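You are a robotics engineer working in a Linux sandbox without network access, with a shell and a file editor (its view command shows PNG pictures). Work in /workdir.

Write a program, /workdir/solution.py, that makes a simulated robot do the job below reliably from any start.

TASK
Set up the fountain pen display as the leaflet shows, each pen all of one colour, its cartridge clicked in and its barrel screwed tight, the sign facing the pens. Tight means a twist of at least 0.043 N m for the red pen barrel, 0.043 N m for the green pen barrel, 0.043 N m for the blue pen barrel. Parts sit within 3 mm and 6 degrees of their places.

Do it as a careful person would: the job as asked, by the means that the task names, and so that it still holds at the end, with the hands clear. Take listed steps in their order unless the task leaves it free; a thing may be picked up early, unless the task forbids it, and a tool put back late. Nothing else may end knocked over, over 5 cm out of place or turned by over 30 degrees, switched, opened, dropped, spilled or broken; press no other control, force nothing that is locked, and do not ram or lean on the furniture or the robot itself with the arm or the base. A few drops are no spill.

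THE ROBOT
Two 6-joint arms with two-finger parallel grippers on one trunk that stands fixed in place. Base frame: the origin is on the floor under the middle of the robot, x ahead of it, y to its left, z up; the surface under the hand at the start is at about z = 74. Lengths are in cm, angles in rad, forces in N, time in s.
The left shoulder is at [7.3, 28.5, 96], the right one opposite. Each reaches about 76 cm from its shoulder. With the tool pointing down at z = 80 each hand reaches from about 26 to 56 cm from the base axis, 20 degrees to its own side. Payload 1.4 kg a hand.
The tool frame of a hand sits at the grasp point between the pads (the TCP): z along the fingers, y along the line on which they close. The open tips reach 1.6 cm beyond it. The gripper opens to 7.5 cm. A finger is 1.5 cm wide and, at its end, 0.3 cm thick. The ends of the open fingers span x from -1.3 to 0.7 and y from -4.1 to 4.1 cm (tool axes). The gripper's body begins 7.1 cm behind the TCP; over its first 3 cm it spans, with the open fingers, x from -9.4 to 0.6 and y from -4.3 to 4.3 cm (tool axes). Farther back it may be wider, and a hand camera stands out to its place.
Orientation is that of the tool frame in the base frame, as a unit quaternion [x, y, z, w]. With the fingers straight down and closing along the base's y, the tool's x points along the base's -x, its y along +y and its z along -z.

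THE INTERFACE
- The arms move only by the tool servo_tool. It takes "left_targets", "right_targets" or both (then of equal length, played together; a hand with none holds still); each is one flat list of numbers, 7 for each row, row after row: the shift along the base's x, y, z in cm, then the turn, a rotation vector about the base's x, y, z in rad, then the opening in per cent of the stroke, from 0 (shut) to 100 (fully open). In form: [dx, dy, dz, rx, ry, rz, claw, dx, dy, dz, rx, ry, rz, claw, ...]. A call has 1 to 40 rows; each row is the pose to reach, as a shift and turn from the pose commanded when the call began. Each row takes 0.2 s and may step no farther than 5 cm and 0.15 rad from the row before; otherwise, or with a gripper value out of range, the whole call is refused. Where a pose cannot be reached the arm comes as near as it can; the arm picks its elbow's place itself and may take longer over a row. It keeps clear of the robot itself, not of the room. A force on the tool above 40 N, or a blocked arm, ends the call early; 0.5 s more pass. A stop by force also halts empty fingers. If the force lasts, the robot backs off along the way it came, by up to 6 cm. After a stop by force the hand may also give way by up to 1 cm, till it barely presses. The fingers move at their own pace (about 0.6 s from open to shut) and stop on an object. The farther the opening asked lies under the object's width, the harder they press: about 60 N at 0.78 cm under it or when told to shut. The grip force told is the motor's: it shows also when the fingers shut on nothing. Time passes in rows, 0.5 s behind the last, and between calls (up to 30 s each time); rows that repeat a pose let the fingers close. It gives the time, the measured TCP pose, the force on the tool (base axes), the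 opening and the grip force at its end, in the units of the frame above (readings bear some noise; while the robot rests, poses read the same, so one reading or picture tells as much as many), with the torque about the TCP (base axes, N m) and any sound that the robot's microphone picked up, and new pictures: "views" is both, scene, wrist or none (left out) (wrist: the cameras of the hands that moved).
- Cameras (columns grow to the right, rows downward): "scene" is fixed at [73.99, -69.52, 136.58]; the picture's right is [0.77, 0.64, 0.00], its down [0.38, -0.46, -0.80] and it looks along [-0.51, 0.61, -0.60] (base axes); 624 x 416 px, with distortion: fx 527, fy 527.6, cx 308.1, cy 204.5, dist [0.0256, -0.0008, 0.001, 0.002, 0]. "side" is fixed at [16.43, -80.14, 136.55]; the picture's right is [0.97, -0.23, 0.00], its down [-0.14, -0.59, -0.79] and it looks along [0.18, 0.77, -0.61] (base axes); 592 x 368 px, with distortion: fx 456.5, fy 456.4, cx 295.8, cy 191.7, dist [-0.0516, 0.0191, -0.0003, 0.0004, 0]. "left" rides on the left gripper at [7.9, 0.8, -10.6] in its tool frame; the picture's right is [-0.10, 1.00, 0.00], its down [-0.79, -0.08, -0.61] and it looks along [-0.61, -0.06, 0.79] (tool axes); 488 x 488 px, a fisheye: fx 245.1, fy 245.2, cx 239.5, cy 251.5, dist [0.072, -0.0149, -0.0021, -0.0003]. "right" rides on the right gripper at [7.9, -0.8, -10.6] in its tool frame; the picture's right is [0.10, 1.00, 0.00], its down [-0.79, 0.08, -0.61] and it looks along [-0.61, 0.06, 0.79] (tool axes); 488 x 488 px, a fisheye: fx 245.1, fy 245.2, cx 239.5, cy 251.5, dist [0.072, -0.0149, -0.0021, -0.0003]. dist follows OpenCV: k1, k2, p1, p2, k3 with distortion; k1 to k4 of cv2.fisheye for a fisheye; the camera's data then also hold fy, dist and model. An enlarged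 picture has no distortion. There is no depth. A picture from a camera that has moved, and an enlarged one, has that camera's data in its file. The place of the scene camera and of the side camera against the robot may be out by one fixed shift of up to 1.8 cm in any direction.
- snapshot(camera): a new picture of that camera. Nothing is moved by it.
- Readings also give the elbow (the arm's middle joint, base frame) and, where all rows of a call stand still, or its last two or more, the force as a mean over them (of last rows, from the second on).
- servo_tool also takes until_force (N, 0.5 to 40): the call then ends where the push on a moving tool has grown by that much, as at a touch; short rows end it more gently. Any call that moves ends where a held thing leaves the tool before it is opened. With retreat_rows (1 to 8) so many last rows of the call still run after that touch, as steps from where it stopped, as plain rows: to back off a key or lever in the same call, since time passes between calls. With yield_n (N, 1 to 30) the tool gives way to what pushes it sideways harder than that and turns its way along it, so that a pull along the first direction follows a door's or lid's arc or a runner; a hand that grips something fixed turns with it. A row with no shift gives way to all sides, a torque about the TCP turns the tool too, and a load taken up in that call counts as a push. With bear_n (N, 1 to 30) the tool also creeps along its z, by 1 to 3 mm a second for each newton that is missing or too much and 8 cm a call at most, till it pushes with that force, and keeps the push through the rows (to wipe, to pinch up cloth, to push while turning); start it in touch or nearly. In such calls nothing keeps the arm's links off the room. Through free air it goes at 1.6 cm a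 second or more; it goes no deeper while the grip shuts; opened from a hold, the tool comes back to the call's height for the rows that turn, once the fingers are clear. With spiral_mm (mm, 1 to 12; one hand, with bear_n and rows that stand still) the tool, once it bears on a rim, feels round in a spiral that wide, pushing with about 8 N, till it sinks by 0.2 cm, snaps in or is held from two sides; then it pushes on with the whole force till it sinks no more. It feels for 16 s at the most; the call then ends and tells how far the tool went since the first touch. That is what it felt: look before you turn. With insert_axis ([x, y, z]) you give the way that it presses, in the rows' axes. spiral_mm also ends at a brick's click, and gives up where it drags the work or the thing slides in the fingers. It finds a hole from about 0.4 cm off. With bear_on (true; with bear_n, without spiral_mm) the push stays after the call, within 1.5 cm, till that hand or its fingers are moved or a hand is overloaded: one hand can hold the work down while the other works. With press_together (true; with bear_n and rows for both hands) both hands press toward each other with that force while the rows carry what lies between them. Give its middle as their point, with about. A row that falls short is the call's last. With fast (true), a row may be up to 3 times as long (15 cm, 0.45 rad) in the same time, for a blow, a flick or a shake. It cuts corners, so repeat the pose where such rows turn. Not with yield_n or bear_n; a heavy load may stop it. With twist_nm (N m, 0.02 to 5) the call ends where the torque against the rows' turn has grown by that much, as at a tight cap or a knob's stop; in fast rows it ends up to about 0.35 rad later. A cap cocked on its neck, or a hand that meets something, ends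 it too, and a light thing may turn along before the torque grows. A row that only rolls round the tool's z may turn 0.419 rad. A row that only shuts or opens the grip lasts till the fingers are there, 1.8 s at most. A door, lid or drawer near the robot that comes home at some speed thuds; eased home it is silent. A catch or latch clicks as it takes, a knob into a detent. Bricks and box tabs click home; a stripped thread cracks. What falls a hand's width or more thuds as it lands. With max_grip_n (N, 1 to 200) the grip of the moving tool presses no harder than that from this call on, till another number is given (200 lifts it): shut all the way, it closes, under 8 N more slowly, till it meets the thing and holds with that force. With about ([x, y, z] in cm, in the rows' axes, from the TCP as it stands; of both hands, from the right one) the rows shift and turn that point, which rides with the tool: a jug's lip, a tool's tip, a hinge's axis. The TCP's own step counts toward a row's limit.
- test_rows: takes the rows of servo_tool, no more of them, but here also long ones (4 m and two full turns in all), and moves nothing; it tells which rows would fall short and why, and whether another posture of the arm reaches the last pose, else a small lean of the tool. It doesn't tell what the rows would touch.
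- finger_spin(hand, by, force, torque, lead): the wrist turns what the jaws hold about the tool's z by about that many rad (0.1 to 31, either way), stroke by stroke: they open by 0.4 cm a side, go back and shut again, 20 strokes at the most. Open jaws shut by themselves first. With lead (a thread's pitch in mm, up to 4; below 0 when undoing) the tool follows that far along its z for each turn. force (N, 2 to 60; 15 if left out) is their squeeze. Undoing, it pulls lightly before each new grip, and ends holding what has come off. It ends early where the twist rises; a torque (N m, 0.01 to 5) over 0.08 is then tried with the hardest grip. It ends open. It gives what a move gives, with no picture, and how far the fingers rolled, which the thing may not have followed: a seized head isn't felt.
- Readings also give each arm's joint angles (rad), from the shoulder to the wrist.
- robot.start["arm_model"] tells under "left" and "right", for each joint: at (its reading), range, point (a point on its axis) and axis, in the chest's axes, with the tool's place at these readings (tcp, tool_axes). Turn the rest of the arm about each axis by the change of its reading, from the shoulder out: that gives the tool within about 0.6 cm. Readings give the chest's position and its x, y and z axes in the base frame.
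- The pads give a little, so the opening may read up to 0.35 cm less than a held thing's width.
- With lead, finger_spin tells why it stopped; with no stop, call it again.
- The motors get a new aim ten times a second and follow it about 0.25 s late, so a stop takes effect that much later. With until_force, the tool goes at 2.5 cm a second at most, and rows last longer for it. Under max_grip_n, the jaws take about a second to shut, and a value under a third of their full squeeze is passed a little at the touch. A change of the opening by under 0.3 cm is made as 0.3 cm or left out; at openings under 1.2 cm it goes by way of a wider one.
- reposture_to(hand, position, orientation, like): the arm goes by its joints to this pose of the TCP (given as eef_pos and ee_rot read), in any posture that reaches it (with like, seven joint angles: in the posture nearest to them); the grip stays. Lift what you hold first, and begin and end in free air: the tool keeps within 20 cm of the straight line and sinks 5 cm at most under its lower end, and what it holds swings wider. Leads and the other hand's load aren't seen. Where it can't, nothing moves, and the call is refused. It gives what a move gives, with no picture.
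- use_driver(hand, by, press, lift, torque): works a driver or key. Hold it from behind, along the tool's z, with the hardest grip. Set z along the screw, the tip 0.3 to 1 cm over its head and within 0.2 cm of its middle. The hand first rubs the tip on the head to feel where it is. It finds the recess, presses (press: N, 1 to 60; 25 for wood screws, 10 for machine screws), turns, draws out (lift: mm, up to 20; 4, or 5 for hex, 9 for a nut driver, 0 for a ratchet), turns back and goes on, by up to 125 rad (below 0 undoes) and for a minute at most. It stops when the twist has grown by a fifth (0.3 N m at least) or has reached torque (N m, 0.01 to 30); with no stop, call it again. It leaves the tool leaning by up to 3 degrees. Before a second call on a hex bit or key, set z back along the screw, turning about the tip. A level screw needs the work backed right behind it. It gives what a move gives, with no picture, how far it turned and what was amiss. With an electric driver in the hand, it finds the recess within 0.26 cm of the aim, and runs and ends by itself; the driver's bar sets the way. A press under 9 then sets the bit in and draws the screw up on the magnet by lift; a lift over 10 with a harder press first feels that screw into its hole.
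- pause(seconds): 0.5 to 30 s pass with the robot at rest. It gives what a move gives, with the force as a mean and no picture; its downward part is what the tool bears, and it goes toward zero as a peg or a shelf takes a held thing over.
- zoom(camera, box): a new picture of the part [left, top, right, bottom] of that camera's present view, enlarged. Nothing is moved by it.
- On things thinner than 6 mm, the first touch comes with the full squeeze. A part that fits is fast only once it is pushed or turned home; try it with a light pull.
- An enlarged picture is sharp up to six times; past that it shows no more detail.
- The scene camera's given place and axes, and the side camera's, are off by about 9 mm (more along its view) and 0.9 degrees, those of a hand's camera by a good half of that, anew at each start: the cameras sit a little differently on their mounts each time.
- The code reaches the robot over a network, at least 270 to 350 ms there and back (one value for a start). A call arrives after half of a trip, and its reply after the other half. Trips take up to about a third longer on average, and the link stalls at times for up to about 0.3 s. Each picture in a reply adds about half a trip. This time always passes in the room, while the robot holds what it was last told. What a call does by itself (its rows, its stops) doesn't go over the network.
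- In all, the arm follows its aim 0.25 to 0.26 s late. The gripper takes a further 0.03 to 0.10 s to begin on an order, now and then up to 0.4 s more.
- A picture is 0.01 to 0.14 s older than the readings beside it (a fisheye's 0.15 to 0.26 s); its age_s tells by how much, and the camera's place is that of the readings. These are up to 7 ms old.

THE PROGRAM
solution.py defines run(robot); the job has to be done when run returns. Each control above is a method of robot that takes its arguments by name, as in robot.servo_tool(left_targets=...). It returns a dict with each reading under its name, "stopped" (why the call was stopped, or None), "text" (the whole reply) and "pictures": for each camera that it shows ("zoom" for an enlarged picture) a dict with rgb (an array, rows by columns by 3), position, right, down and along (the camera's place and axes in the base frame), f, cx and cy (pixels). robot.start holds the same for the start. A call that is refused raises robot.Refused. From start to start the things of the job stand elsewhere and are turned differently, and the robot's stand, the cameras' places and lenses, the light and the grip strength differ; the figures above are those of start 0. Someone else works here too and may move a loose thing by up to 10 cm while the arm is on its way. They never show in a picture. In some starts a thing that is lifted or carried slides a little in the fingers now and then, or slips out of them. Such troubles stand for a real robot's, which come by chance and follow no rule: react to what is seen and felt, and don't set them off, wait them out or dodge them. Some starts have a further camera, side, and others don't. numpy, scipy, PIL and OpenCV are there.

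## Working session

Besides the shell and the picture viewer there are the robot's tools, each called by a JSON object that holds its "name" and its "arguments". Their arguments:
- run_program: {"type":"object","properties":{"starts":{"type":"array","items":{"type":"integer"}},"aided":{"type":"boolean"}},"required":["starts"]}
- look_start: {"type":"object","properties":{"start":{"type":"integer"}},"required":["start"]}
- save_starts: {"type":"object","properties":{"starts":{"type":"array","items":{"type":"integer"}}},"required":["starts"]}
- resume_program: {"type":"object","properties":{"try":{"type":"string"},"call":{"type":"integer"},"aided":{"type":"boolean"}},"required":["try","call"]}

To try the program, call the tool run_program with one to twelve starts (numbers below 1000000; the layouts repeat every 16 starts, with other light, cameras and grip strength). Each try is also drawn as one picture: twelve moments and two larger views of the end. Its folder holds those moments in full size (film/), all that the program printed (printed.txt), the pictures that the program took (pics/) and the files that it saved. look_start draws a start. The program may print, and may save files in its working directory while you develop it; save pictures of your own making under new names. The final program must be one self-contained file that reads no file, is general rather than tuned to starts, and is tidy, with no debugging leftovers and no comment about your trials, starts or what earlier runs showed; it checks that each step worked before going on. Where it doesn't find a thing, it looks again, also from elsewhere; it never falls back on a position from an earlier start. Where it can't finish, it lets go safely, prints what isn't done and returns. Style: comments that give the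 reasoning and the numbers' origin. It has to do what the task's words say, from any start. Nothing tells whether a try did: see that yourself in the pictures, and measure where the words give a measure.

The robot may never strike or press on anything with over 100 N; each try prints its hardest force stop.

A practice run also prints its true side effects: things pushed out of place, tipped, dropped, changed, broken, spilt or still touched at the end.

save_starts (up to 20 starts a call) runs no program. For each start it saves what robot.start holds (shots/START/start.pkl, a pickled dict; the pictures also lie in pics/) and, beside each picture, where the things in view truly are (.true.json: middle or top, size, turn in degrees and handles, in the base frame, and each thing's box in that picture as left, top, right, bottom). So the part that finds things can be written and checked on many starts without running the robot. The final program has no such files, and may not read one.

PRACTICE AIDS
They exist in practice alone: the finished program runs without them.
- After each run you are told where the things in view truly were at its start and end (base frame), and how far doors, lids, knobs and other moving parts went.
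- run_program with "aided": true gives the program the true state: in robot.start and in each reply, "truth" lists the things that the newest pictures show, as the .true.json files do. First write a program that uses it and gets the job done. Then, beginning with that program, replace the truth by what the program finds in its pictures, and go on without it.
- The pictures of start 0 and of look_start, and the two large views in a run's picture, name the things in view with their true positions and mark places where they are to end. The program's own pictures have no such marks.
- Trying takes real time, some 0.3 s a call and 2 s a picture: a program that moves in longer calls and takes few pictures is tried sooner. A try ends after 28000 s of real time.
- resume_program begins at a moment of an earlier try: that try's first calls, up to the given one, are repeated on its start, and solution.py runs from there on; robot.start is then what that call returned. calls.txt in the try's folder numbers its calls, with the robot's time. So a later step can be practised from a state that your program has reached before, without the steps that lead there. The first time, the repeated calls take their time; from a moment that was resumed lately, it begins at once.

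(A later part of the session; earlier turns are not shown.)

View /workdir/dev/a.png

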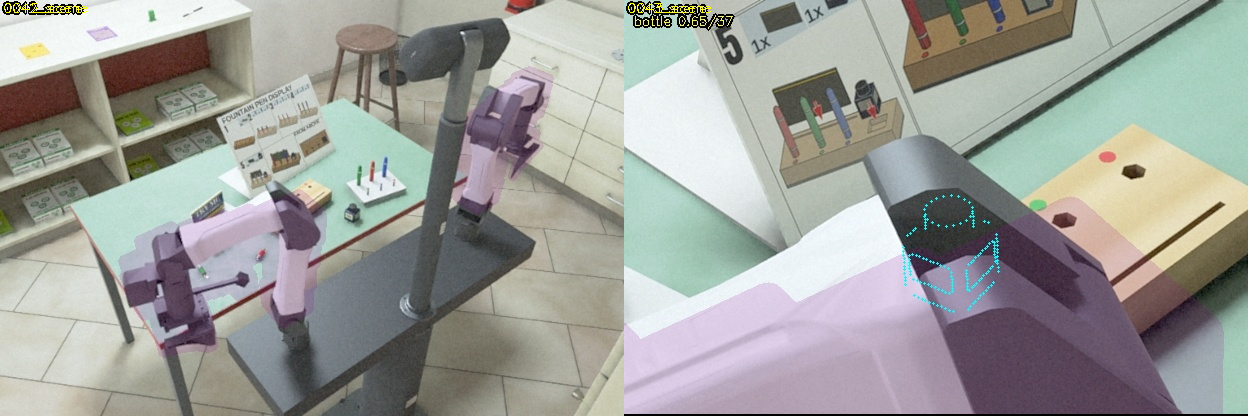

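```bash
cd /workdir && wc -l src/*.py && grep -n "turn_round" src/*.py && grep -n "SHOVE" src/*.py && grep -n "sure" src/*.py | head -50 && grep -n "def hulls" -A32 src/50_arm.py
```

```text
   150 src/10_geom.py
    88 src/20_kin.py
   314 src/30_vision.py
    94 src/35_belief.py
   155 src/38_hand.py
   430 src/40_things.py
   253 src/50_arm.py
   314 src/60_world.py
   342 src/70_plan.py
   270 src/75_look.py
   418 src/80_skills.py
   191 src/85_job.py
  3019 total
src/60_world.py:88:    def turn_round(self, thing):
src/60_world.py:154:                self.turn_round(thing)
src/60_world.py:158:                self.turn_round(thing)
src/75_look.py:161:            world.turn_round(holder)
src/75_look.py:201:            world.turn_round(block)
src/70_plan.py:15:SHOVE, RUN_UP = 3.2, 1.3
src/70_plan.py:115:            balls = load_balls(block, shift(*SHOVE * way) @ rest)
src/70_plan.py:125:            for stroke in (shift(), shift(*(RUN_UP + SHOVE) * way)):
src/70_plan.py:128:            block.node.value = shift(*SHOVE * way) @ rest
src/80_skills.py:181:        while gone < SHOVE - 0.25 and force < 15:
src/80_skills.py:182:            aim = min(gone + 0.9, SHOVE)
src/20_kin.py:10:    """One arm's links, measured off the robot's own arm model."""
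src/30_vision.py:266:    # A seventh unknown lets the whole outline swell, as blur and exposure make it do.
src/40_things.py:4:# The things. Their sizes are measured off enlarged pictures. Each has its z up when it stands
src/40_things.py:22:    sure = 0.7       # the share of its outline that must fit when it is searched for
src/40_things.py:139:    yaws, turns, sure = np.arange(-135, -44, 3) * DEG, (0,), 0.4
src/40_things.py:411:    fold, flats, sure = 4, (4.0, 0, math.pi / 2), 0.6
src/50_arm.py:17:    # Measured on the joints: stiffness (N m / rad), the lag by sliding friction, and the play
src/50_arm.py:24:    # Measured with the cameras: the joints read up to 8 degrees off. The readings make up for most
src/60_world.py:212:        fit, unsure = fit_outline(view, lambda eye: edges, T, spread), np.trace(spread[:3, :3]) > 0.5
src/60_world.py:214:        if unsure and fit.agree < 0.85:
src/60_world.py:217:        if fit.agree > 0.8 and fit.seen > 60 if unsure else fit.agree > 0.6:
src/60_world.py:303:        fit = self.search(eye, view, thing, thing.sure, block)
src/75_look.py:19:        # Far from its limits, the arm is sure to keep its posture when it is sent to a pose.
src/75_look.py:94:        """Search a whole picture for a thing, and make sure of it in an enlarged one.
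86:    def hulls(self):
87-        centres, radii = self.balls(self.angles(), self.gap)
88-        cube = box_corners((-0.8,) * 3, (0.8,) * 3)
89-        count = 5 + sum(map(len, LIMBS.values()))
90-        return ([apply(self.pose(), corners) for corners in hand_hulls(self.gap)],
91-                [c + r * cube for c, r in zip(centres[-count:], radii[-count:])])
92-
93-    def read(self, reply):
94-        """The joint readings are noisy but the tool's place is not, so that place corrects them."""
95-        q = (np.array(reply[self.name + "_joint angles"])[Chain.JOINTS] - self.chain.zero) * self.chain.sign
96-        place = self.chain.fk(q)[:3, 3]
97-        J = self.chain.jacobian(q, place)[:3]
98-        self.q = q + J.T @ np.linalg.solve(J @ J.T + 25 * np.eye(3), reply[self.name + "_eef_pos"] - place)
99-        self.gap, self.reply = reply[self.name + "_finger_gap"], reply
100-
101-    def note_picture(self, view):
102-        self.q = self.chain.ik(view.told @ inv(self.told_mount))
103-
104-    # Moving it.
105-
106-    def rows(self, aims):
107-        start, rows, turn = self.chain.fk(self.aim), [], np.zeros(3)
108-        for T in self.chain.fk(aims):
109-            # Past half a turn the rotation vector has to go on growing, not flip over.
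110-            short = rotvec(T[:3, :3] @ start[:3, :3].T)
111-            turn = short if norm(short - turn) < 3 else short - 2 * math.pi * unit(short)
112-            rows += [*(T[:3, 3] - start[:3, 3]), *turn, 100 * self.opening / STROKE]
113-        return {self.name + "_targets": [float(v) for v in rows]}
114-
115-    def send(self, aims, **options):
116-        """Play the motors' aims, one a row. Any stop but an asked-for one on twist is a trouble."""
117-        for first in range(0, len(aims), 40):
118-            chunk, before = np.array(aims[first:first + 40]), self.q
```

```bash
cd /workdir && cat src/60_world.py
```

```text
# ----------------------------------------------------------------------------------------------
# The world as the robot believes it to be, and looking at it.
# ----------------------------------------------------------------------------------------------


def table_hull(shades):
    """Where the table is in a view from above. It is convex: outside the hull of its colour is floor."""
    green = cv2.erode((shades == SHADES.index("table")).astype(np.uint8), np.ones((5, 5)))
    _, labels, stats, _ = cv2.connectedComponentsWithStats(green)
    if len(stats) < 2:
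        return green
    large = 1 + np.flatnonzero(stats[1:, 4] > 0.08 * stats[1:, 4].max())
    hull = cv2.convexHull(cv2.findNonZero(np.isin(labels, large).astype(np.uint8)))
    return cv2.fillConvexPoly(np.zeros_like(green), hull, 1)


class FixedCamera:
    def __init__(self, robot, name, belief):
        self.name, self.lens = name, View(robot.start["pictures"][name])
        self.mount = belief.add(self.lens.told, variances(1.2, 1.2, 1.7, 0.014, 0.014, 0.014))

    def camera(self):
        return self.mount.value

    def nodes(self):
        return [self.mount]

    camera_nodes = nodes


class World:
    AREA = (14, 84, -62, 62)  # the part of the table that the arms can get at: x and y, from and to

    def __init__(self, robot):
        self.robot, self.belief = robot, Belief()
        self.arms = [Arm(robot, side, self.belief) for side in ("left", "right")]
        self.fixed = [FixedCamera(robot, name, self.belief) for name in ("scene", "side")
                      if name in robot.start["pictures"]]
        self.stand, self.leaflet = Stand("stand"), Leaflet("leaflet")
        self.nib_holder, self.barrel_holder = NibHolder("nib holder"), BarrelHolder("barrel holder")
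        self.sign, self.bottle = Sign("sign"), Bottle("bottle")
        self.nibs, self.cartridges, self.barrels = ({c: kind(c) for c in COLOURS} for kind in (Nib, Cartridge, Barrel))
        self.things = [self.stand, self.nib_holder, self.barrel_holder, self.leaflet, self.sign, self.bottle,
                       *self.nibs.values(), *self.cartridges.values(), *self.barrels.values()]
        for thing in self.things:
            thing.node = self.belief.add(HERE, np.eye(6))
        self.sign.base = self.bottle.base = self.stand
        for colour, nib in self.nibs.items():
            nib.base, nib.seat = self.stand, shift(*Stand.SOCKETS[colour], -Nib.clear)
            self.cartridges[colour].base = self.barrels[colour].base = nib
        self.table_colour = {}
        for eye in self.arms + self.fixed:
            self.prepare(eye, eye.lens)
            self.table_colour[eye] = self.sample_table(eye, eye.lens)
        top = np.max([table_hull(self.from_above(eye, eye.lens, 0, 0.5)[2]) for eye in self.fixed], axis=0)
        self.edge_map = 0.5 * cv2.distanceTransform(np.pad(top[1:-1, 1:-1], 1), cv2.DIST_L2, 3)

    def inland(self, x, y):
        """How far places lie inside the table's edge."""
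        rows, columns = self.edge_map.shape
        return self.edge_map[np.clip(2 * (y - self.AREA[2]), 0, rows - 1).astype(int),
                             np.clip(2 * (x - self.AREA[0]), 0, columns - 1).astype(int)]

    def other(self, arm):
        return self.arms[1 - self.arms.index(arm)]

    def blocks(self):
        return [block for block in (self.stand, self.nib_holder, self.barrel_holder) if block.known]

    def known(self, but=()):
        return [thing for thing in self.things if thing.known and thing not in but]

    def put(self, thing, parent, T, spread):
        """Take a thing to be at T in its parent's frame, whatever was believed before."""
        thing.parent, thing.known = parent, True
        self.belief.reset(thing.node, T, spread)

    def attach(self, thing, parent):
        """From now on a thing moves with this parent (None for the table)."""
        if parent is None:
            self.belief.restate(thing.node, thing.pose, thing.nodes())
        else:
            self.belief.restate(thing.node, lambda: inv(parent.pose()) @ thing.pose(), thing.nodes() + parent.nodes())
        thing.parent = parent

    def turn_round(self, thing):
        self.belief.restate(thing.node, lambda: thing.node.value @ thing.reversed, [thing.node])

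    def sample_table(self, eye, view):
        """The table's colour in a camera: the median of what is greenish where the table must be."""
        grid = np.array([(x, y, TABLE) for x in range(30, 64, 2) for y in range(-44, 45, 2)])
        uv = view.pixels(apply(inv(eye.camera()), grid))
        rgb = view.sample(uv[view.shows(uv)])
        greenish = rgb[(rgb[:, 1] > 1.12 * rgb[:, 0]) & (rgb[:, 1] > rgb[:, 2])]
        return np.median(greenish if len(greenish) > 20 else rgb, axis=0)

    def prepare(self, eye, view, holder=None):
        """Mark what the robot hides in a picture. The arm that holds what is looked at may well
        be behind it: its hand is left to cover(), and of the rest only the nearer pieces count."""
        into = inv(eye.camera())
        view.hidden[:] = 0
        for arm in self.arms:
            hand, limbs = arm.hulls()
            doubt = math.sqrt(np.trace(self.belief.predict(
                lambda: inv(eye.camera()) @ arm.pose(), eye.camera_nodes() + arm.nodes())[1][:3, :3]))
            if arm is eye or arm is not holder:
                view.hide([apply(into, corners) for corners in hand], 0.05 + min(doubt, 1.0))
            if arm is not eye:
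                far = norm(apply(into, arm.pose()[:3, 3])) + 4 if arm is holder else np.inf
                limbs = [apply(into, corners) for corners in limbs]
                view.hide([corners for corners in limbs if norm(corners.mean(axis=0)) < far], min(doubt, 1.0))

    def picture(self, eye, points=None, margin=1.0):
        """A new picture, enlarged to show these points if any are given."""
        if points is None:
            view = View(self.robot.snapshot(camera=eye.name)["pictures"][eye.name])
        else:
            P, size = apply(inv(eye.camera()), points), eye.lens.size
            uv = np.clip(eye.lens.pixels(P), 0, size)
            span = np.ptp(uv, axis=0) + 2 * margin * eye.lens.f / np.linalg.norm(P, axis=1).mean()
            half = size * np.clip((span / size).max(), 1 / 6, 0.7) / 2
            middle = np.clip((uv.min(axis=0) + uv.max(axis=0)) / 2, half, size - half)
            box = [int(v) for v in np.r_[middle - half, middle + half]]
            view = View(self.robot.zoom(camera=eye.name, box=box)["pictures"]["zoom"])
        if eye in self.arms:
            eye.note_picture(view)
        return view

    def cover(self, thing, T):
        """A test of which points of a thing at T the other things hide."""
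        boxes = [(inv(T) @ B, low, high) for other in self.known([thing]) for B, low, high in other.placed_boxes()
                 if other is not thing.parent or isinstance(thing, Part)]
        if thing.known and thing.parent in self.arms:
            boxes += [(inv(thing.node.value), hull.min(axis=0), hull.max(axis=0)) for hull in hand_hulls(thing.parent.gap)]
        return lambda points, eye: Boxes(boxes).hide(points, eye, 0.04) if boxes else np.zeros(len(points), bool)

    def expect(self, eye, thing):
        """A thing's pose in a camera's frame, and its covariance."""
        T, spread = self.belief.predict(lambda: inv(eye.camera()) @ thing.pose(), eye.camera_nodes() + thing.nodes())
        return T, spread + Belief.FLOOR

    def learn(self, eye, thing, fit):
        self.belief.update(lambda: inv(eye.camera()) @ thing.pose(), eye.camera_nodes() + thing.nodes(), fit)

    def fit(self, eye, view, thing, widen):
        """Fit a thing where it is expected; with `widen`, also nearby in case it has shifted."""
        (T, spread), cover = self.expect(eye, thing), self.cover(thing, thing.pose())
        fit = fit_outline(view, thing.outline, T, spread, hidden=cover)
        if widen and fit.seen >= 14 and fit.agree < 0.8:
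            if isinstance(thing, Rod) and not isinstance(thing.parent, Thing):
                # From afar, one end of a rod looks much like the other.
                self.turn_round(thing)
                other = fit_outline(view, thing.outline, *self.expect(eye, thing), hidden=self.cover(thing, thing.pose()))
                if other.seen >= 0.6 * fit.seen and other.agree > max(fit.agree + 0.2, 0.75):
                    return other
                self.turn_round(thing)
            before = self.belief.P.copy()
            # The hand that reaches for the sign sees it edge on, and is no judge of how it has swivelled.
            if not (isinstance(thing, Sign) and {eye, thing.parent} == set(self.arms)):
                self.belief.loosen(thing.node, thing.play(0.5))
            # Near the end of its reach, an arm can as well be a centimetre from where it is taken to be.
            for arm in self.arms:
                if (thing in self.blocks()) if arm is eye else (thing.parent is arm and fit.agree < 0.5):
                    self.belief.loosen(arm.drift, variances(*4 * arm.DRIFT))
            spread = self.expect(eye, thing)[1]
            wider = max((fit_outline(view, thing.outline, T, spread, guess, 0.35, cover)
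                         for guess in likely_poses(view, thing.outline, T, spread, cover)), key=lambda f: f.score)
            if wider.seen >= 14 and wider.agree > max(fit.agree + 0.12, 0.66):
                return wider
            self.belief.P = before
        return fit

    def observe(self, eye, view, thing, least=0.6, widen=True):
        """Learn from a picture where a thing is. True if it is seen, False if it should show and
        does not, None if too little of it could show."""
        self.prepare(eye, view, thing.parent)
        fit = self.fit(eye, view, thing, widen)
        if fit.seen < 14:
            return None
        # Past its own fingers a hand's camera may misjudge a nib unit's turn. It is only asked
        # when they hold the hexagon and have not come to lie on its flats.
        if (isinstance(thing, Nib) and fit.agree > 0.5 and thing.parent is not self.stand
                and not (thing.parent is eye and (thing.held_by_end() or eye.gap < Nib.FLATS))):
            cover = self.cover(thing, thing.pose())
            roll = thing.roll_in(view, fit.T, cover)
            if roll is not None:
                self.belief.loosen(thing.node, variances(0, 0, 0, 0, 0, roll / 2))
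                self.learn(eye, thing, Fit(fit.T, np.eye(6)[5:] / 0.02, np.array([roll / 0.02])))
                fit = fit_outline(view, thing.outline, *self.expect(eye, thing), fit.T @ spin(2, roll), hidden=cover)
        if fit.agree < least:
            return False
        self.learn(eye, thing, fit)
        return True

    def touch(self, part, height):
        """Learn that a part rests this high over its seat."""
        def read():
            return inv(part.place()) @ part.pose()
        T = read()
        self.belief.update(read, part.nodes() + part.base.nodes(),
                           Fit(T, np.eye(6)[2:3] / 0.06, np.array([(height - T[2, 3]) / 0.06])))

    def see_fingers(self, arm, view):
        """The fingers in the hand's own picture tell how its camera is mounted."""
        def read():
            return inv(arm.mount.value)
        T, spread = self.belief.predict(read, [arm.mount])
        view.hidden[:] = 0
        edges, spread = finger_edges(arm.gap), spread + Belief.FLOOR
        fit, unsure = fit_outline(view, lambda eye: edges, T, spread), np.trace(spread[:3, :3]) > 0.5
        # At first the camera may be two centimetres out, and a fit to one finger alone must not be believed.
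        if unsure and fit.agree < 0.85:
            fit = max((fit_outline(view, lambda eye: edges, T, spread, guess, 0.5)
                       for guess in likely_poses(view, lambda eye: edges, T, spread)), key=lambda f: f.score)
        if fit.agree > 0.8 and fit.seen > 60 if unsure else fit.agree > 0.6:
            self.belief.update(read, [arm.mount], fit)

    def from_above(self, eye, view, height, grain):
        """A grid over the table at some height, and the shade that the picture shows at each point."""
        x0, x1, y0, y1 = self.AREA
        x, y = np.meshgrid(np.arange(x0, x1, grain), np.arange(y0, y1, grain))
        uv = view.pixels(apply(inv(eye.camera()), np.stack([x, y, np.full(x.shape, TABLE + height)], -1)))
        return x, y, view.shades(uv, self.table_colour[eye])

    def candidates(self, eye, view, thing, count, block=None):
        """The likeliest places and turns of a thing on the table, or on a block, from its patches."""
        self.prepare(eye, view)
        view.hide([apply(inv(eye.camera()) @ T, box_corners(low, high)) for other in self.known([thing, block])
                   for T, low, high in other.placed_boxes()], 0.1)
        x, y, shades = self.from_above(eye, view, top_of(block) - TABLE + thing.plane, thing.grain)
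        self.prepare(eye, view)
        if block is None:
            unseen = cv2.dilate(table_hull(shades), np.ones((5, 5))) == 0
        else:
            unseen = Boxes(block.placed_boxes()).distance(np.stack([x, y, np.full(x.shape, top_of(block))], -1)) > 2
        unseen |= shades == SHADES.index("unseen")
        layers = {shade: np.where(unseen, 0.7 if shade == "table" else 0.2, shades == SHADES.index(shade))
                  .astype(np.float32) for shade, _, _ in thing.patches}
        size = math.ceil(1.2 * np.abs([area for _, _, area in thing.patches]).max() / thing.grain) + 3
        u, v = np.meshgrid(*[np.arange(-size, size + 1) * thing.grain] * 2)
        best, best_yaw = np.full(x.shape, -9, np.float32), np.zeros(x.shape)
        for yaw in thing.yaws:
            a, b = u * math.cos(yaw) + v * math.sin(yaw), v * math.cos(yaw) - u * math.sin(yaw)
            kernels = dict.fromkeys(layers, 0.0)
            for shade, weight, (a0, a1, b0, b1) in thing.patches:
                inside = (a >= a0) & (a <= a1) & (b >= b0) & (b <= b1)
                kernels[shade] = kernels[shade] + weight * inside / inside.sum()
            score = sum(cv2.filter2D(layers[shade], -1, kernel.astype(np.float32)) for shade, kernel in kernels.items())
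            best_yaw[score > best] = yaw
            best = np.maximum(best, score)
        found = []
        while len(found) < count and best.max() > 0.33:
            k = np.unravel_index(best.argmax(), best.shape)
            found.append((x[k], y[k], best_yaw[k], float(best[k])))
            best[np.hypot(x - x[k], y - y[k]) < 0.45 * size * thing.grain] = -9
        return found

    def marked(self, eye, view, thing, T):
        """The share of a thing's visible marks that have their shade, when it is at T in the camera's frame."""
        if not thing.marks:
            return 1.0
        shades = view.shades(view.pixels(apply(T, [point for point, _ in thing.marks])), self.table_colour[eye])
        hits = [SHADES[k] in allowed for k, (_, allowed) in zip(shades, thing.marks) if SHADES[k] != "unseen"]
        return float(np.mean(hits)) if hits else 0.0

    def search(self, eye, view, thing, least, block=None):
        """Look for a thing anywhere on the table, or on a block. Its best fit, or None."""
        camera = self.belief.predict(eye.camera, eye.camera_nodes())[1]
        into, places, best = inv(eye.camera()), self.candidates(eye, view, thing, 3, block), Fit(HERE)

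        def resting(place, turned, aside=(0, 0)):
            return shift(*aside, top_of(block) - TABLE) @ thing.resting(*place[:2], place[2] + turned)

        def better(T, reach):
            spread = thing.doubt(T, 2.0, 0.2) + carried(into @ T, camera) + Belief.FLOOR
            fit = fit_outline(view, thing.outline, into @ T, spread, None, reach, self.cover(thing, T))
            good = fit.agree > least and fit.score > best.score and self.marked(eye, view, thing, fit.T) >= 0.5
            return fit if good else best

        # The patches place a thing only roughly, so the fit starts from several sides of that,
        # and then from where the outline already lies well.
        for k in range(7):
            aside = (k > 0) * thing.reach * np.array([math.cos(2.1 * k + k // 4), math.sin(2.1 * k + k // 4)])
            for place, turned in itertools.product(places, thing.turns):
                if best.agree < 0.9 and (k == 0 or place[3] > 0.6 * places[0][3]):
                    best = better(resting(place, turned, aside), thing.reach)
        for place, turned in itertools.product(places[:1], thing.turns):
            if best.agree < 0.85:
                T = resting(place, turned)
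                for guess in likely_poses(view, thing.outline, into @ T, thing.doubt(T, thing.reach, 0.15), self.cover(thing, T)):
                    best = better(eye.camera() @ guess, 0.35)
        if best.count and math.pi in thing.turns:
            best = better(eye.camera() @ best.T @ thing.reversed, thing.reach / 2)
        return best if best.count > 20 else None

    def surprise(self, eye, thing, fit):
        return self.belief.surprise(lambda: inv(eye.camera()) @ thing.pose(), eye.camera_nodes() + thing.nodes(), fit)

    def locate(self, eye, view, thing, block=None):
        """Search for a thing and take it to be where it is found, unless that is inside another."""
        fit = self.search(eye, view, thing, thing.sure, block)
        if fit is None:
            return False
        T, (_, low, high) = shift(z=top_of(block) - TABLE) @ thing.settled(eye.camera() @ fit.T), thing.boxes[0]
        others = [box for other in self.known([thing]) if other.block() is not thing for box in other.placed_boxes()]
        if others and Boxes(others).distance(apply(T, np.add(low, high) / 2)) < np.subtract(high, low).min() / 2 - 1:
            return False
        self.put(thing, None, T, thing.doubt(T, 10, 0.5))
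        self.learn(eye, thing, fit)
        if block is not None:
            self.attach(thing, block)
        return True
```

```bash
cd /workdir && cat src/80_skills.py
```

```text
# ----------------------------------------------------------------------------------------------
# Picking parts up, passing them from hand to hand, and setting them in place.
# ----------------------------------------------------------------------------------------------


class Hands(Lookout):
    def close_in(self, arm, goal, back, look, within):
        """Bring the tool to goal(), which shifts as look() improves the belief."""
        for attempt in range(4):
            target = goal()
            arm.come_down(target, back)
            if attempt and (arm.pose() - target)[:3, 3] @ unit(back) > 1.1:
                raise Trouble(f"something is in the way of the {arm.name} hand")
            look()
            miss = goal()[:3, 3] - arm.pose()[:3, 3]
            along = miss @ unit(back)
            if norm(miss - along * unit(back)) < within and abs(along) < 0.3:
                return
        if norm(miss) > 0.6:
            raise Trouble(f"the {arm.name} hand does not get to where it aims")

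    def insist_on(self, arm, part, wide=False):
        """Look at a part with the hand's camera, first with the block that it stands in if `wide`.
        It must not be missing."""
        block = [part.parent] if wide and isinstance(part.parent, Thing) else []
        if self.look(arm, block + [part], margin=7.0 if block else 2.0)[-1] is False and not self.seen_anyhow(part):
            raise Trouble(f"the {part.name} is not where it was")

    def shut_on(self, arm, part, grip):
        """Grip a part, and take it to lie between the pads."""
        arm.grip(0, 15 if grip.makeshift else part.squeeze)
        # Held askew by its slot, the sign keeps the fingers apart till it is lifted.
        spare = 1.0 if grip.makeshift else max(0.3, grip.span - 0.1) if isinstance(part, Sign) else 0.3
        if not -0.4 < arm.gap - grip.width < spare:
            raise Trouble(f"the {arm.name} hand shut to {arm.gap:.2f} cm on the {part.name}")
        T = inv(arm.pose()) @ part.pose()
        T = about(PAD, pose(swing(T[:3, :3] @ part.face(T[1, :3], grip.width), EY))) @ T
        T[1, 3] = 0
        arm.held, roll = part, 0.1 if part.lies() else 0.02
        self.world.put(part, arm, T, np.zeros((6, 6)))
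        self.world.belief.loosen(part.node, part.play(0.12) + variances(0, 0, 0, 0, 0, roll))

    def let_go(self, arm, spare=1.4):
        arm.held = None
        arm.grip(arm.gap + spare)

    def reach_for(self, arm, part, grip, opening):
        """Bring the open fingers down round a part. Returns how far up they are free of it again."""
        def goal(height):
            return shift(z=height) @ self.planner.open_pose(part, grip, opening)

        self.park(self.world.other(arm))
        arm.opening, planned = opening, goal(0)
        over = part.corners()[:, 2].max() + 0.4 + lowest_tip(planned, opening, -EZ)
        self.travel(arm, arm.solve(goal(over + 3.5))[0])
        self.insist_on(arm, part, wide=True)
        if (part.parent is None and norm((goal(0) - planned)[:3, 3]) > 0.25
                and np.isinf(self.planner.rate_picks(arm, part, [grip], opening)[0])):
            raise Trouble(f"seen from near, the {part.name} needs another grip")
        self.planner.tried.append((arm, planned))
        self.close_in(arm, lambda: goal(over), 1.6 * EZ, lambda: self.insist_on(arm, part), (opening - grip.span) / 6)
        if part.lies():
            # The table sets the depth: the fingertips rest on it with about a newton.
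            arm.move(shift(z=-0.4) @ part.grip_frame() @ grip.entry, 0.4, free=False)
        else:
            arm.move(goal(0), 0.5)
        return over

    def pick(self, arm, part, grip, opening):
        """Pick a part up from where it rests."""
        over = self.reach_for(arm, part, grip, opening)
        holder, inside, low, sag = part.parent, part.node.value, arm.pose(), arm.sag.copy()
        self.shut_on(arm, part, grip)
        arm.move(shift(z=over + 2.5) @ arm.pose(), 0.5)
        self.check_hold(arm)
        if holder in self.world.blocks() and self.hangs_on(holder, part, inside):
            arm.sag = sag
            arm.move(low, 0.4, free=False)
            self.let_go(arm)
            self.world.put(part, holder, inside, holder.play(0.05))
            raise Trouble(f"the {part.name} has jammed in the {holder.name}")

    def hangs_on(self, holder, part, inside):
        """Whether a holder has come up with the part that stood in it at `inside`. If it is missed
        in its place, it may as well have been turned a little."""
        world, arm, rest = self.world, part.parent, holder.pose()
        if self.look(arm, [holder])[0] is not False:
            return False
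        world.put(holder, None, part.pose() @ inv(inside), carried(inv(inside), variances(0.1, 0.1, 0.2, 0.08, 0.08, 0.04)))
        hangs = self.look(arm, [holder])[0]
        world.put(holder, None, rest, holder.doubt(rest, 1, 0.1))
        return bool(hangs)

    def rise(self, arm, part):
        """Take the open fingers up off a part."""
        here = arm.pose()
        height = part.corners()[:, 2].max() + 1.5 + lowest_tip(here, arm.gap, -EZ)
        # Stretched out, the arm may be able to rise only as it draws back.
        goals = [shift(*-back * unit(here[:2, 2]), height) @ here for back in (0, 1.5, 3)] + [here @ shift(z=-height - 1)]
        arm.move(max(goals, key=lambda goal: min(arm.solve(goal)[1], 0.02)), 0.5)

    def check_hold(self, arm):
        """See how a part lies in the hand, as it may have slid."""
        part = arm.held
        if arm.gap < 0.15:
            raise Trouble(f"the {part.name} has slipped out of the hand")
        self.world.belief.loosen(part.node, part.play(0.05))
        self.insist_on(arm, part)
        if isinstance(part, Sign):
            self.look_from_afar(part)

    def look_from_afar(self, sign):
        """A hand's camera sees the sign edge on, which leaves much to the fixed cameras."""
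        for eye in self.world.fixed:
            self.look(eye, [sign], margin=3.0)

    def hand_over(self, giver, part, wanted):
        """Pass a part to the other hand, in a grip of the `wanted` kinds. False if the hands find no way to meet."""
        taker, planner = self.world.other(giver), self.planner
        meetings = planner.meetings(part.node.value, giver.gap, part, wanted)
        self.park(taker)
        for angles, grip in itertools.islice(planner.handovers(giver, part, part.node.value, giver.gap, meetings), 0, 120, 15):
            def goal(back):
                return part.pose() @ grip.T @ shift(z=-back)

            self.travel(giver, angles)
            planner.tried.append((giver, giver.pose()))
            self.check_hold(giver)
            taker.opening = grip.width + 1.4
            over = 0.4 + lowest_tip(grip.T, 0, -EZ) + part.boxes[-1][2][2]
            close, room = taker.solve(np.array([goal(back) for back in np.linspace(over + 4, -0.5, 4)]))
            # The part may have been seen to lie otherwise than was planned.
            if room.min() > 0 and planner.clearance(taker, close, taker.opening, planner.obstacles(), None, True).min() > 1:
                way = self.way(taker, close[0])
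                if taker.can_follow(np.vstack([way, close])):
                    break
        else:
            return False
        taker.follow(way)
        self.check_hold(giver)
        self.insist_on(taker, part)
        self.close_in(taker, lambda: goal(over), -1.6 * goal(0)[:3, 2], lambda: self.insist_on(taker, part), 0.15)
        self.close_in(taker, lambda: goal(0), -(over + 0.6) * goal(0)[:3, 2], lambda: self.insist_on(taker, part), 0.12)
        self.shut_on(taker, part, grip)
        self.let_go(giver, 1.0)
        giver.move(giver.pose() @ shift(z=-5), 0.5)
        self.check_hold(taker)
        return True

    def lay_down(self, arm):
        """Put what a hand holds on a free part of the table."""
        part = arm.held
        self.park(self.world.other(arm))
        self.travel(arm, arm.solve(shift(z=4) @ self.planner.free_place(arm, part))[0])
        self.check_hold(arm)
        arm.move(shift(z=TABLE - 0.3 - part.corners()[:, 2].min()) @ arm.pose(), 0.4, free=False)
        self.let_go(arm)
        self.world.attach(part, None)
        self.rise(arm, part)
        if not (part.rest and self.sees(part)):
            self.find([part])

    def shove(self, arm, block, start, way):
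        """Push a block aside with the shut fingers. The arm is soft, so it pushes the harder the more it lags."""
        def goal(distance, height=0.0):
            return shift(*(RUN_UP + distance) * way + height * EZ) @ block.pose() @ before

        before, force, gone = inv(block.pose()) @ start, 0.0, -RUN_UP
        self.park(self.world.other(arm))
        self.planner.tried.append((arm, start))
        arm.opening = 0
        self.travel(arm, arm.solve(goal(gone, 6))[0])
        if self.look(arm, [block])[0] is False and self.track(block):
            raise Trouble(f"the {block.name} is not where it was")
        arm.move(goal(gone), 0.5)
        if (arm.pose() - goal(gone))[2, 3] > 1.1:
            raise Trouble(f"something is in the way of the {arm.name} hand")
        block.shoved = True
        while gone < SHOVE - 0.25 and force < 15:
            aim = min(gone + 0.9, SHOVE)
            arm.push_along(np.array([goal(distance) for distance in np.linspace(gone, aim, 5)[1:]]), force * way,
                           apply(arm.pose(), TIP * EZ))
            gone = (arm.pose() - goal(0))[:3, 3] @ way
            force = max(force + 1.2 * (aim - gone), 0)
        arm.move(goal(gone - 1.5), 0.4, free=False)
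        arm.move(goal(gone - 1.5, 6), 0.5)
        self.world.put(block, None, shift(*max(gone, 0) * way) @ block.pose(), block.doubt(HERE, 0.6, 0.08))
        self.park(arm)
        self.track(block)

    def fetch(self, part):
        """Get a part into a hand that can set it in place. Returns that arm."""
        world, planner = self.world, self.planner
        for _ in range(5):
            if part.parent not in world.arms:
                plan = planner.shoving(part) if part.known and part.lies() else None
                if plan is not None:
                    self.shove(*plan)
                plan = planner.fetching(part) if part.known else None
                if plan is None:
                    raise OutOfReach(f"no hand can get at the {part.name}")
                self.pick(*plan)
                if plan[2].makeshift:
                    self.lay_down(part.parent)
                    continue
            arm = part.parent
            if part.held_by_end() and planner.best_seat(arm, part) is not None:
                return arm
            if not (self.hand_over(arm, part, planner.placings(world.other(arm), part))
                    or self.hand_over(arm, part, {grip.kind: grip.cost for grip in part.passing_grips})):
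                if isinstance(part, Sign):  # lying flat, it could not be picked up again
                    break
                self.lay_down(arm)
        raise Trouble(f"no hand gets a good hold of the {part.name}")

    def sight(self, arm, part, wide):
        """See a held part and its seat together."""
        world = self.world
        things = [world.stand] + [thing for thing in self.planner.bases(part)[1:] if thing is not world.stand] + [part]
        points = np.vstack([part.corners(), apply(part.place(), part.entry * EZ)])
        seen = self.look(arm, things, points, 6.0 if wide else 2.0)
        if seen[0] is False:
            raise Trouble("the stand is not where it was")
        if seen[-1] is False and not self.seen_anyhow(part):
            raise Trouble(f"the {part.name} is not where it was")
        if wide:
            for eye in world.fixed:
                self.look(eye, things, points, 4.0)

    def set_in(self, arm, part):
        """Lower a held part into its seat, as far as it goes lightly."""
        self.park(self.world.other(arm))
        if not part.turn_for(self.planner.best_seat(arm, part)):
            raise Trouble(f"the {arm.name} hand cannot set the {part.name} in place")
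        self.planner.tried.append((arm, part.tool_over(0)))
        self.travel(arm, arm.solve(part.tool_over(part.clear + 2.5))[0])
        self.check_hold(arm)
        self.sight(arm, part, True)
        if isinstance(part, Rod):
            part.clicked, part.turns_made = False, 0.0
            self.land(arm, part)
            self.settle(arm, part)
        else:
            self.slide_in(arm, part)

    def land(self, arm, rod):
        """Bring a rod down on the rim of its close fit, or with luck into that."""
        self.close_in(arm, lambda: rod.tool_over(rod.clear + 0.5), 1.5 * EZ, lambda: self.sight(arm, rod, True), 0.12)
        if isinstance(rod, Barrel):
            # With the cartridge inside it there is no room to swerve.
            arm.move(rod.tool_over(rod.clear - 0.9), 0.3, free=False)
            if rod.offset()[2] > rod.clear - 0.4:
                raise Trouble(f"the {rod.name} rests on the cartridge")
            arm.move(rod.tool_over(rod.entry - 0.2), 0.3, free=False)
            return
        if rod.clear > rod.entry:
            self.close_in(arm, lambda: rod.tool_over(rod.entry + 0.4), 1.3 * EZ, lambda: self.sight(arm, rod, False), 0.08)
        # Held up by the rim, a tilted hand slides off sideways, so it is aimed only just under it.
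        arm.come_down(rod.tool_over(rod.entry - 0.2), 1.4 * EZ, free=False)

    def probe(self, arm, rod):
        """Press lightly, and see whether a rod has gone in past the rim."""
        arm.press([1, 2, 3, 3], rod.pose()[:3, 3])
        self.world.belief.loosen(rod.node, rod.play(0.04))
        self.sight(arm, rod, True)
        if abs(rod.offset()[2] - rod.entry) < 0.25:
            self.world.touch(rod, rod.entry - 0.03)
        return rod.sunk()

    def settle(self, arm, rod):
        """A rod's chamfer catches from about a millimetre off, which is as well as the arm can aim.
        So it is worked about on the rim, under two newtons, till it drops in."""
        aim = np.zeros(2)
        for attempt in itertools.count():
            if self.probe(arm, rod):
                return
            off = rod.offset()
            if attempt == 7 or norm(off[:2]) > 0.7 or off[2] > rod.entry + 0.5:
                raise Trouble(f"the {rod.name} does not go into its place")
            if isinstance(rod, Cartridge) and attempt % 2:
                self.land(arm, rod)
            elif not (isinstance(rod, Nib) and attempt % 2 and self.wriggle(arm, rod)):
                # Where the last aim has left it shows how far the hand falls beside its aim.
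                aim = np.clip(aim - 0.6 * off[:2], -0.4, 0.4)
                if isinstance(rod, Barrel):
                    self.scrub(arm, rod, aim, attempt)
                else:
                    self.stir(arm, rod, aim, off)

    @staticmethod
    def stir(arm, rod, aim, off):
        """Three turns of a spiral that starts on the side where the rod stands and ends at the aim."""
        part = np.linspace(0, 1, 31)[1:]
        angle, radius = 6 * math.pi * part + math.atan2(off[1], off[0]), 0.28 * np.minimum(4 * part, 4 * (1 - part) / 3)
        arm.push_along(np.array([shift(*aim + r * np.array([math.cos(a), math.sin(a)])) @ rod.tool_over(off[2])
                                 for a, r in zip(angle, radius)]), -2 * EZ, rod.pose()[:3, 3])

    @staticmethod
    def scrub(arm, barrel, aim, attempt):
        """The cartridge inside a barrel keeps it within 2 mm of the middle. Pushed to and fro against
        that, each time along another line, it passes over the middle."""
        part, T = np.linspace(0, 1, 37)[1:], barrel.tool_over(barrel.offset()[2])
        angle = 2.1 * np.floor(2.999 * part) + 0.5 * attempt
        ways = np.sin(6 * math.pi * part)[:, None] * np.c_[np.cos(angle), np.sin(angle), np.zeros(len(part))]
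        ways[:, :2] += aim / 0.3
        arm.push_along(np.array([shift(*0.3 * way) @ T for way in ways]), 1.5 * ways - 2 * EZ, barrel.pose()[:3, 3])

    def wriggle(self, arm, nib):
        """A hexagon has five degrees of play. On the rim it is turned to and fro till it drops, in
        steps so short that it is not wrenched once it has. Tells whether it seems to have."""
        start, point, last = arm.pose(), nib.pose()[:3, 3], 0
        arm.grip(0, 25)
        for angle in (7, 14, 21, 7, -7, -14, -21, -7):
            poses = about(point, spin(2, np.linspace(last, angle, 5)[1:] * DEG)) @ start
            if np.isfinite(self.planner.rate(arm, poses, arm.gap, 0.1, self.planner.bases(nib))).all():
                arm.push_along(poses, -2.5 * EZ, point)
                last = angle
                if nib.offset()[2] < nib.entry - 0.3:
                    return True
        return False

    def slide_in(self, arm, part):
        """A square part has half a millimetre of play and no chamfer. So it leans, dips one corner
        well inside the hole, slides that against the two walls, and is stood up along them."""
        def goal(way, height, inset, leans):
            corner = np.r_[way * part.boxes[0][2][:2], 0]
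            lean = spin(2, way[0] * way[1] * leans[2]) @ spin(0, -way[1] * leans[0]) @ spin(1, way[0] * leans[1])
            return part.place() @ shift(*-way * inset, height) @ about(corner, lean) @ inv(part.node.value)

        def cost(way):
            T = goal(way, part.entry - 0.5, part.inset, part.leans)
            return self.planner.rate(arm, T[None], arm.gap, 2, self.planner.bases(part))[0]

        ways = sorted(map(np.array, itertools.product((-1, 1), repeat=2)), key=cost)
        for way in ([way for way in ways if cost(way) <= cost(ways[0]) + 1.5] * 4)[:4]:
            def hover():
                return goal(way, part.entry + 0.5, part.inset, part.leans)

            self.close_in(arm, hover, 1.5 * EZ, lambda: self.sight(arm, part, True), 0.12)
            arm.come_down(goal(way, part.entry - 0.25, part.inset, part.leans), 1.4 * EZ, free=False)
            # Each stage: rows, depth, what is left of the inset (x, y) and of the leans, force (x, y, down).
            stages = np.array([(0, 0.25, 1, 1, 1, 1, 1, 0, 0, 0), (3, 0.3, 1, 1, 1, 1, 1, 0, 0, 1.5),
                               (7, 0.5, 1, 0, 1, 1, 0, 0, 2.5, 1.5), (6, 0.6, 0, 0, 0.6, 1, 0, 3, 2, 1.5),
                               (7, part.entry, 0, 0, 0.2, 0, 0, 2, 1, 3), (5, part.entry, 0, 0, 0, 0, 0, 0, 0, 4)])
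            rows, place = np.cumsum(stages[:, 0]), part.place()
            steps = np.column_stack([np.interp(np.arange(1, rows[-1] + 1), rows, column) for column in stages.T[1:]])
            arm.push_along(np.array([goal(way, part.entry - s[0], s[1:3] * part.inset, s[3:6] * part.leans) for s in steps]),
                           steps[:, 6:] * np.r_[way, -1] @ place[:3, :3].T, place[:3, 3])
            arm.press([3, 1, 0], place[:3, 3])
            self.world.belief.loosen(part.node, part.play(0.15))
            self.sight(arm, part, True)
            foot = rectangle(0, 0, 0, *part.boxes[0][2][:2])
            misses = apply(inv(part.place()) @ part.pose(), foot) - foot
            if np.linalg.norm(misses, axis=1).max() < 0.6:
                return
            arm.move(shift(z=part.entry + 1 - min(misses[:, 2].min(), 0)) @ arm.pose(), 0.4)
            self.check_hold(arm)
            if self.planner.best_seat(arm, part) is None:  # it has shifted too far in the fingers
                break
        raise Trouble(f"the {part.name} does not go into its place")

    def push_home(self, arm, part):
        """Press a part down in its seat: a cartridge ever harder till it snaps in (at 5 to 25 N)."""
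        point, force, around = part.pose()[:3, 3], 5, self.planner.obstacles(self.planner.bases(part))
        arm.press([3, 4, force, force], point)
        # The wrist bends under the push, which must not bring the hand down on anything.
        while (isinstance(part, Cartridge) and not part.clicked and force < 30
               and self.planner.clearance(arm, arm.angles()[None], arm.gap, around)[0] > 0.2):
            force += 2.5
            arm.press([force - 1, force], point)
            part.pressed += force >= 30
        arm.press(np.r_[np.arange(force, 0, -3.0), 0, 0], point)

    def screw(self, barrel):
        """Screw a barrel tight in strokes about its axis, as few places let a hand stand upright.
        Returns the arm that did it."""
        nib = barrel.base

        def axis():
            return barrel.seats()[0] @ shift(z=-barrel.THREAD / 2)

        def sweep(a, b, step):
            part = np.linspace(0, 1, 4 + int(abs(b - a) / (step * DEG)))[1:]
            return axis() @ spin(2, a + (b - a) * (0.5 * part + 0.25 * (1 - np.cos(math.pi * part)))) @ grip.T

        def heading():
            return last + wrap(yaw_of(inv(axis()) @ arm.pose() @ inv(grip.T)) - last - 2) + 2

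        arc = self.planner.arc(barrel, axis())
        if arc is None:
            raise Trouble(f"no hand can turn the {barrel.name}")
        arm, grip, first, last = arc
        self.world.put(barrel, nib, inv(nib.pose()) @ axis(), barrel.play(0.1))
        self.reach_for(arm, barrel, Grip(spin(2, first) @ grip.T, grip.width, 0), grip.width + 1.4)
        # The stop lies at nearly twice the 0.043 N m asked for. The joints' friction can set it off too,
        # so it counts only at the thread's end, and must come in two strokes running. Under 20 N
        # the pads slip at about 0.14 N m, well before the nib unit is wrenched round in its socket.
        stops, barrel.turns_made = 0, min(barrel.turns_made, 2.9)
        while stops < 2 or barrel.turns_made < 3.1:
            if barrel.turns_made > 6:
                raise Trouble(f"the {barrel.name} does not get tight")
            if arm.opening == 0:
                arm.grip(grip.width + 1.4)
                arm.follow(arm.solve(sweep(heading(), first, 6))[0])
            arm.grip(0, 20 if barrel.turns_made < 3.7 else 28)
            if abs(arm.gap - grip.width) > 0.3:
                raise Trouble(f"the {barrel.name} is not between the fingers")
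            stop = {"twist_nm": 0.08} if barrel.turns_made + (first - last) / (2 * math.pi) > 2.8 else {}
            arm.push_along(sweep(first, last, 5), -2 * EZ, axis()[:3, 3], **stop)
            stops = stops + 1 if arm.reply["stopped"] else 0
            barrel.turns_made += max((first - heading()) / (2 * math.pi), 0.02)
        # The nib unit has been turned to the end of its five degrees of play, and is eased off that.
        arm.follow(arm.solve(sweep(heading(), heading() + 5 * DEG, 2))[0], free=False)
        self.let_go(arm)
        self.rise(arm, barrel)
        return arm
```

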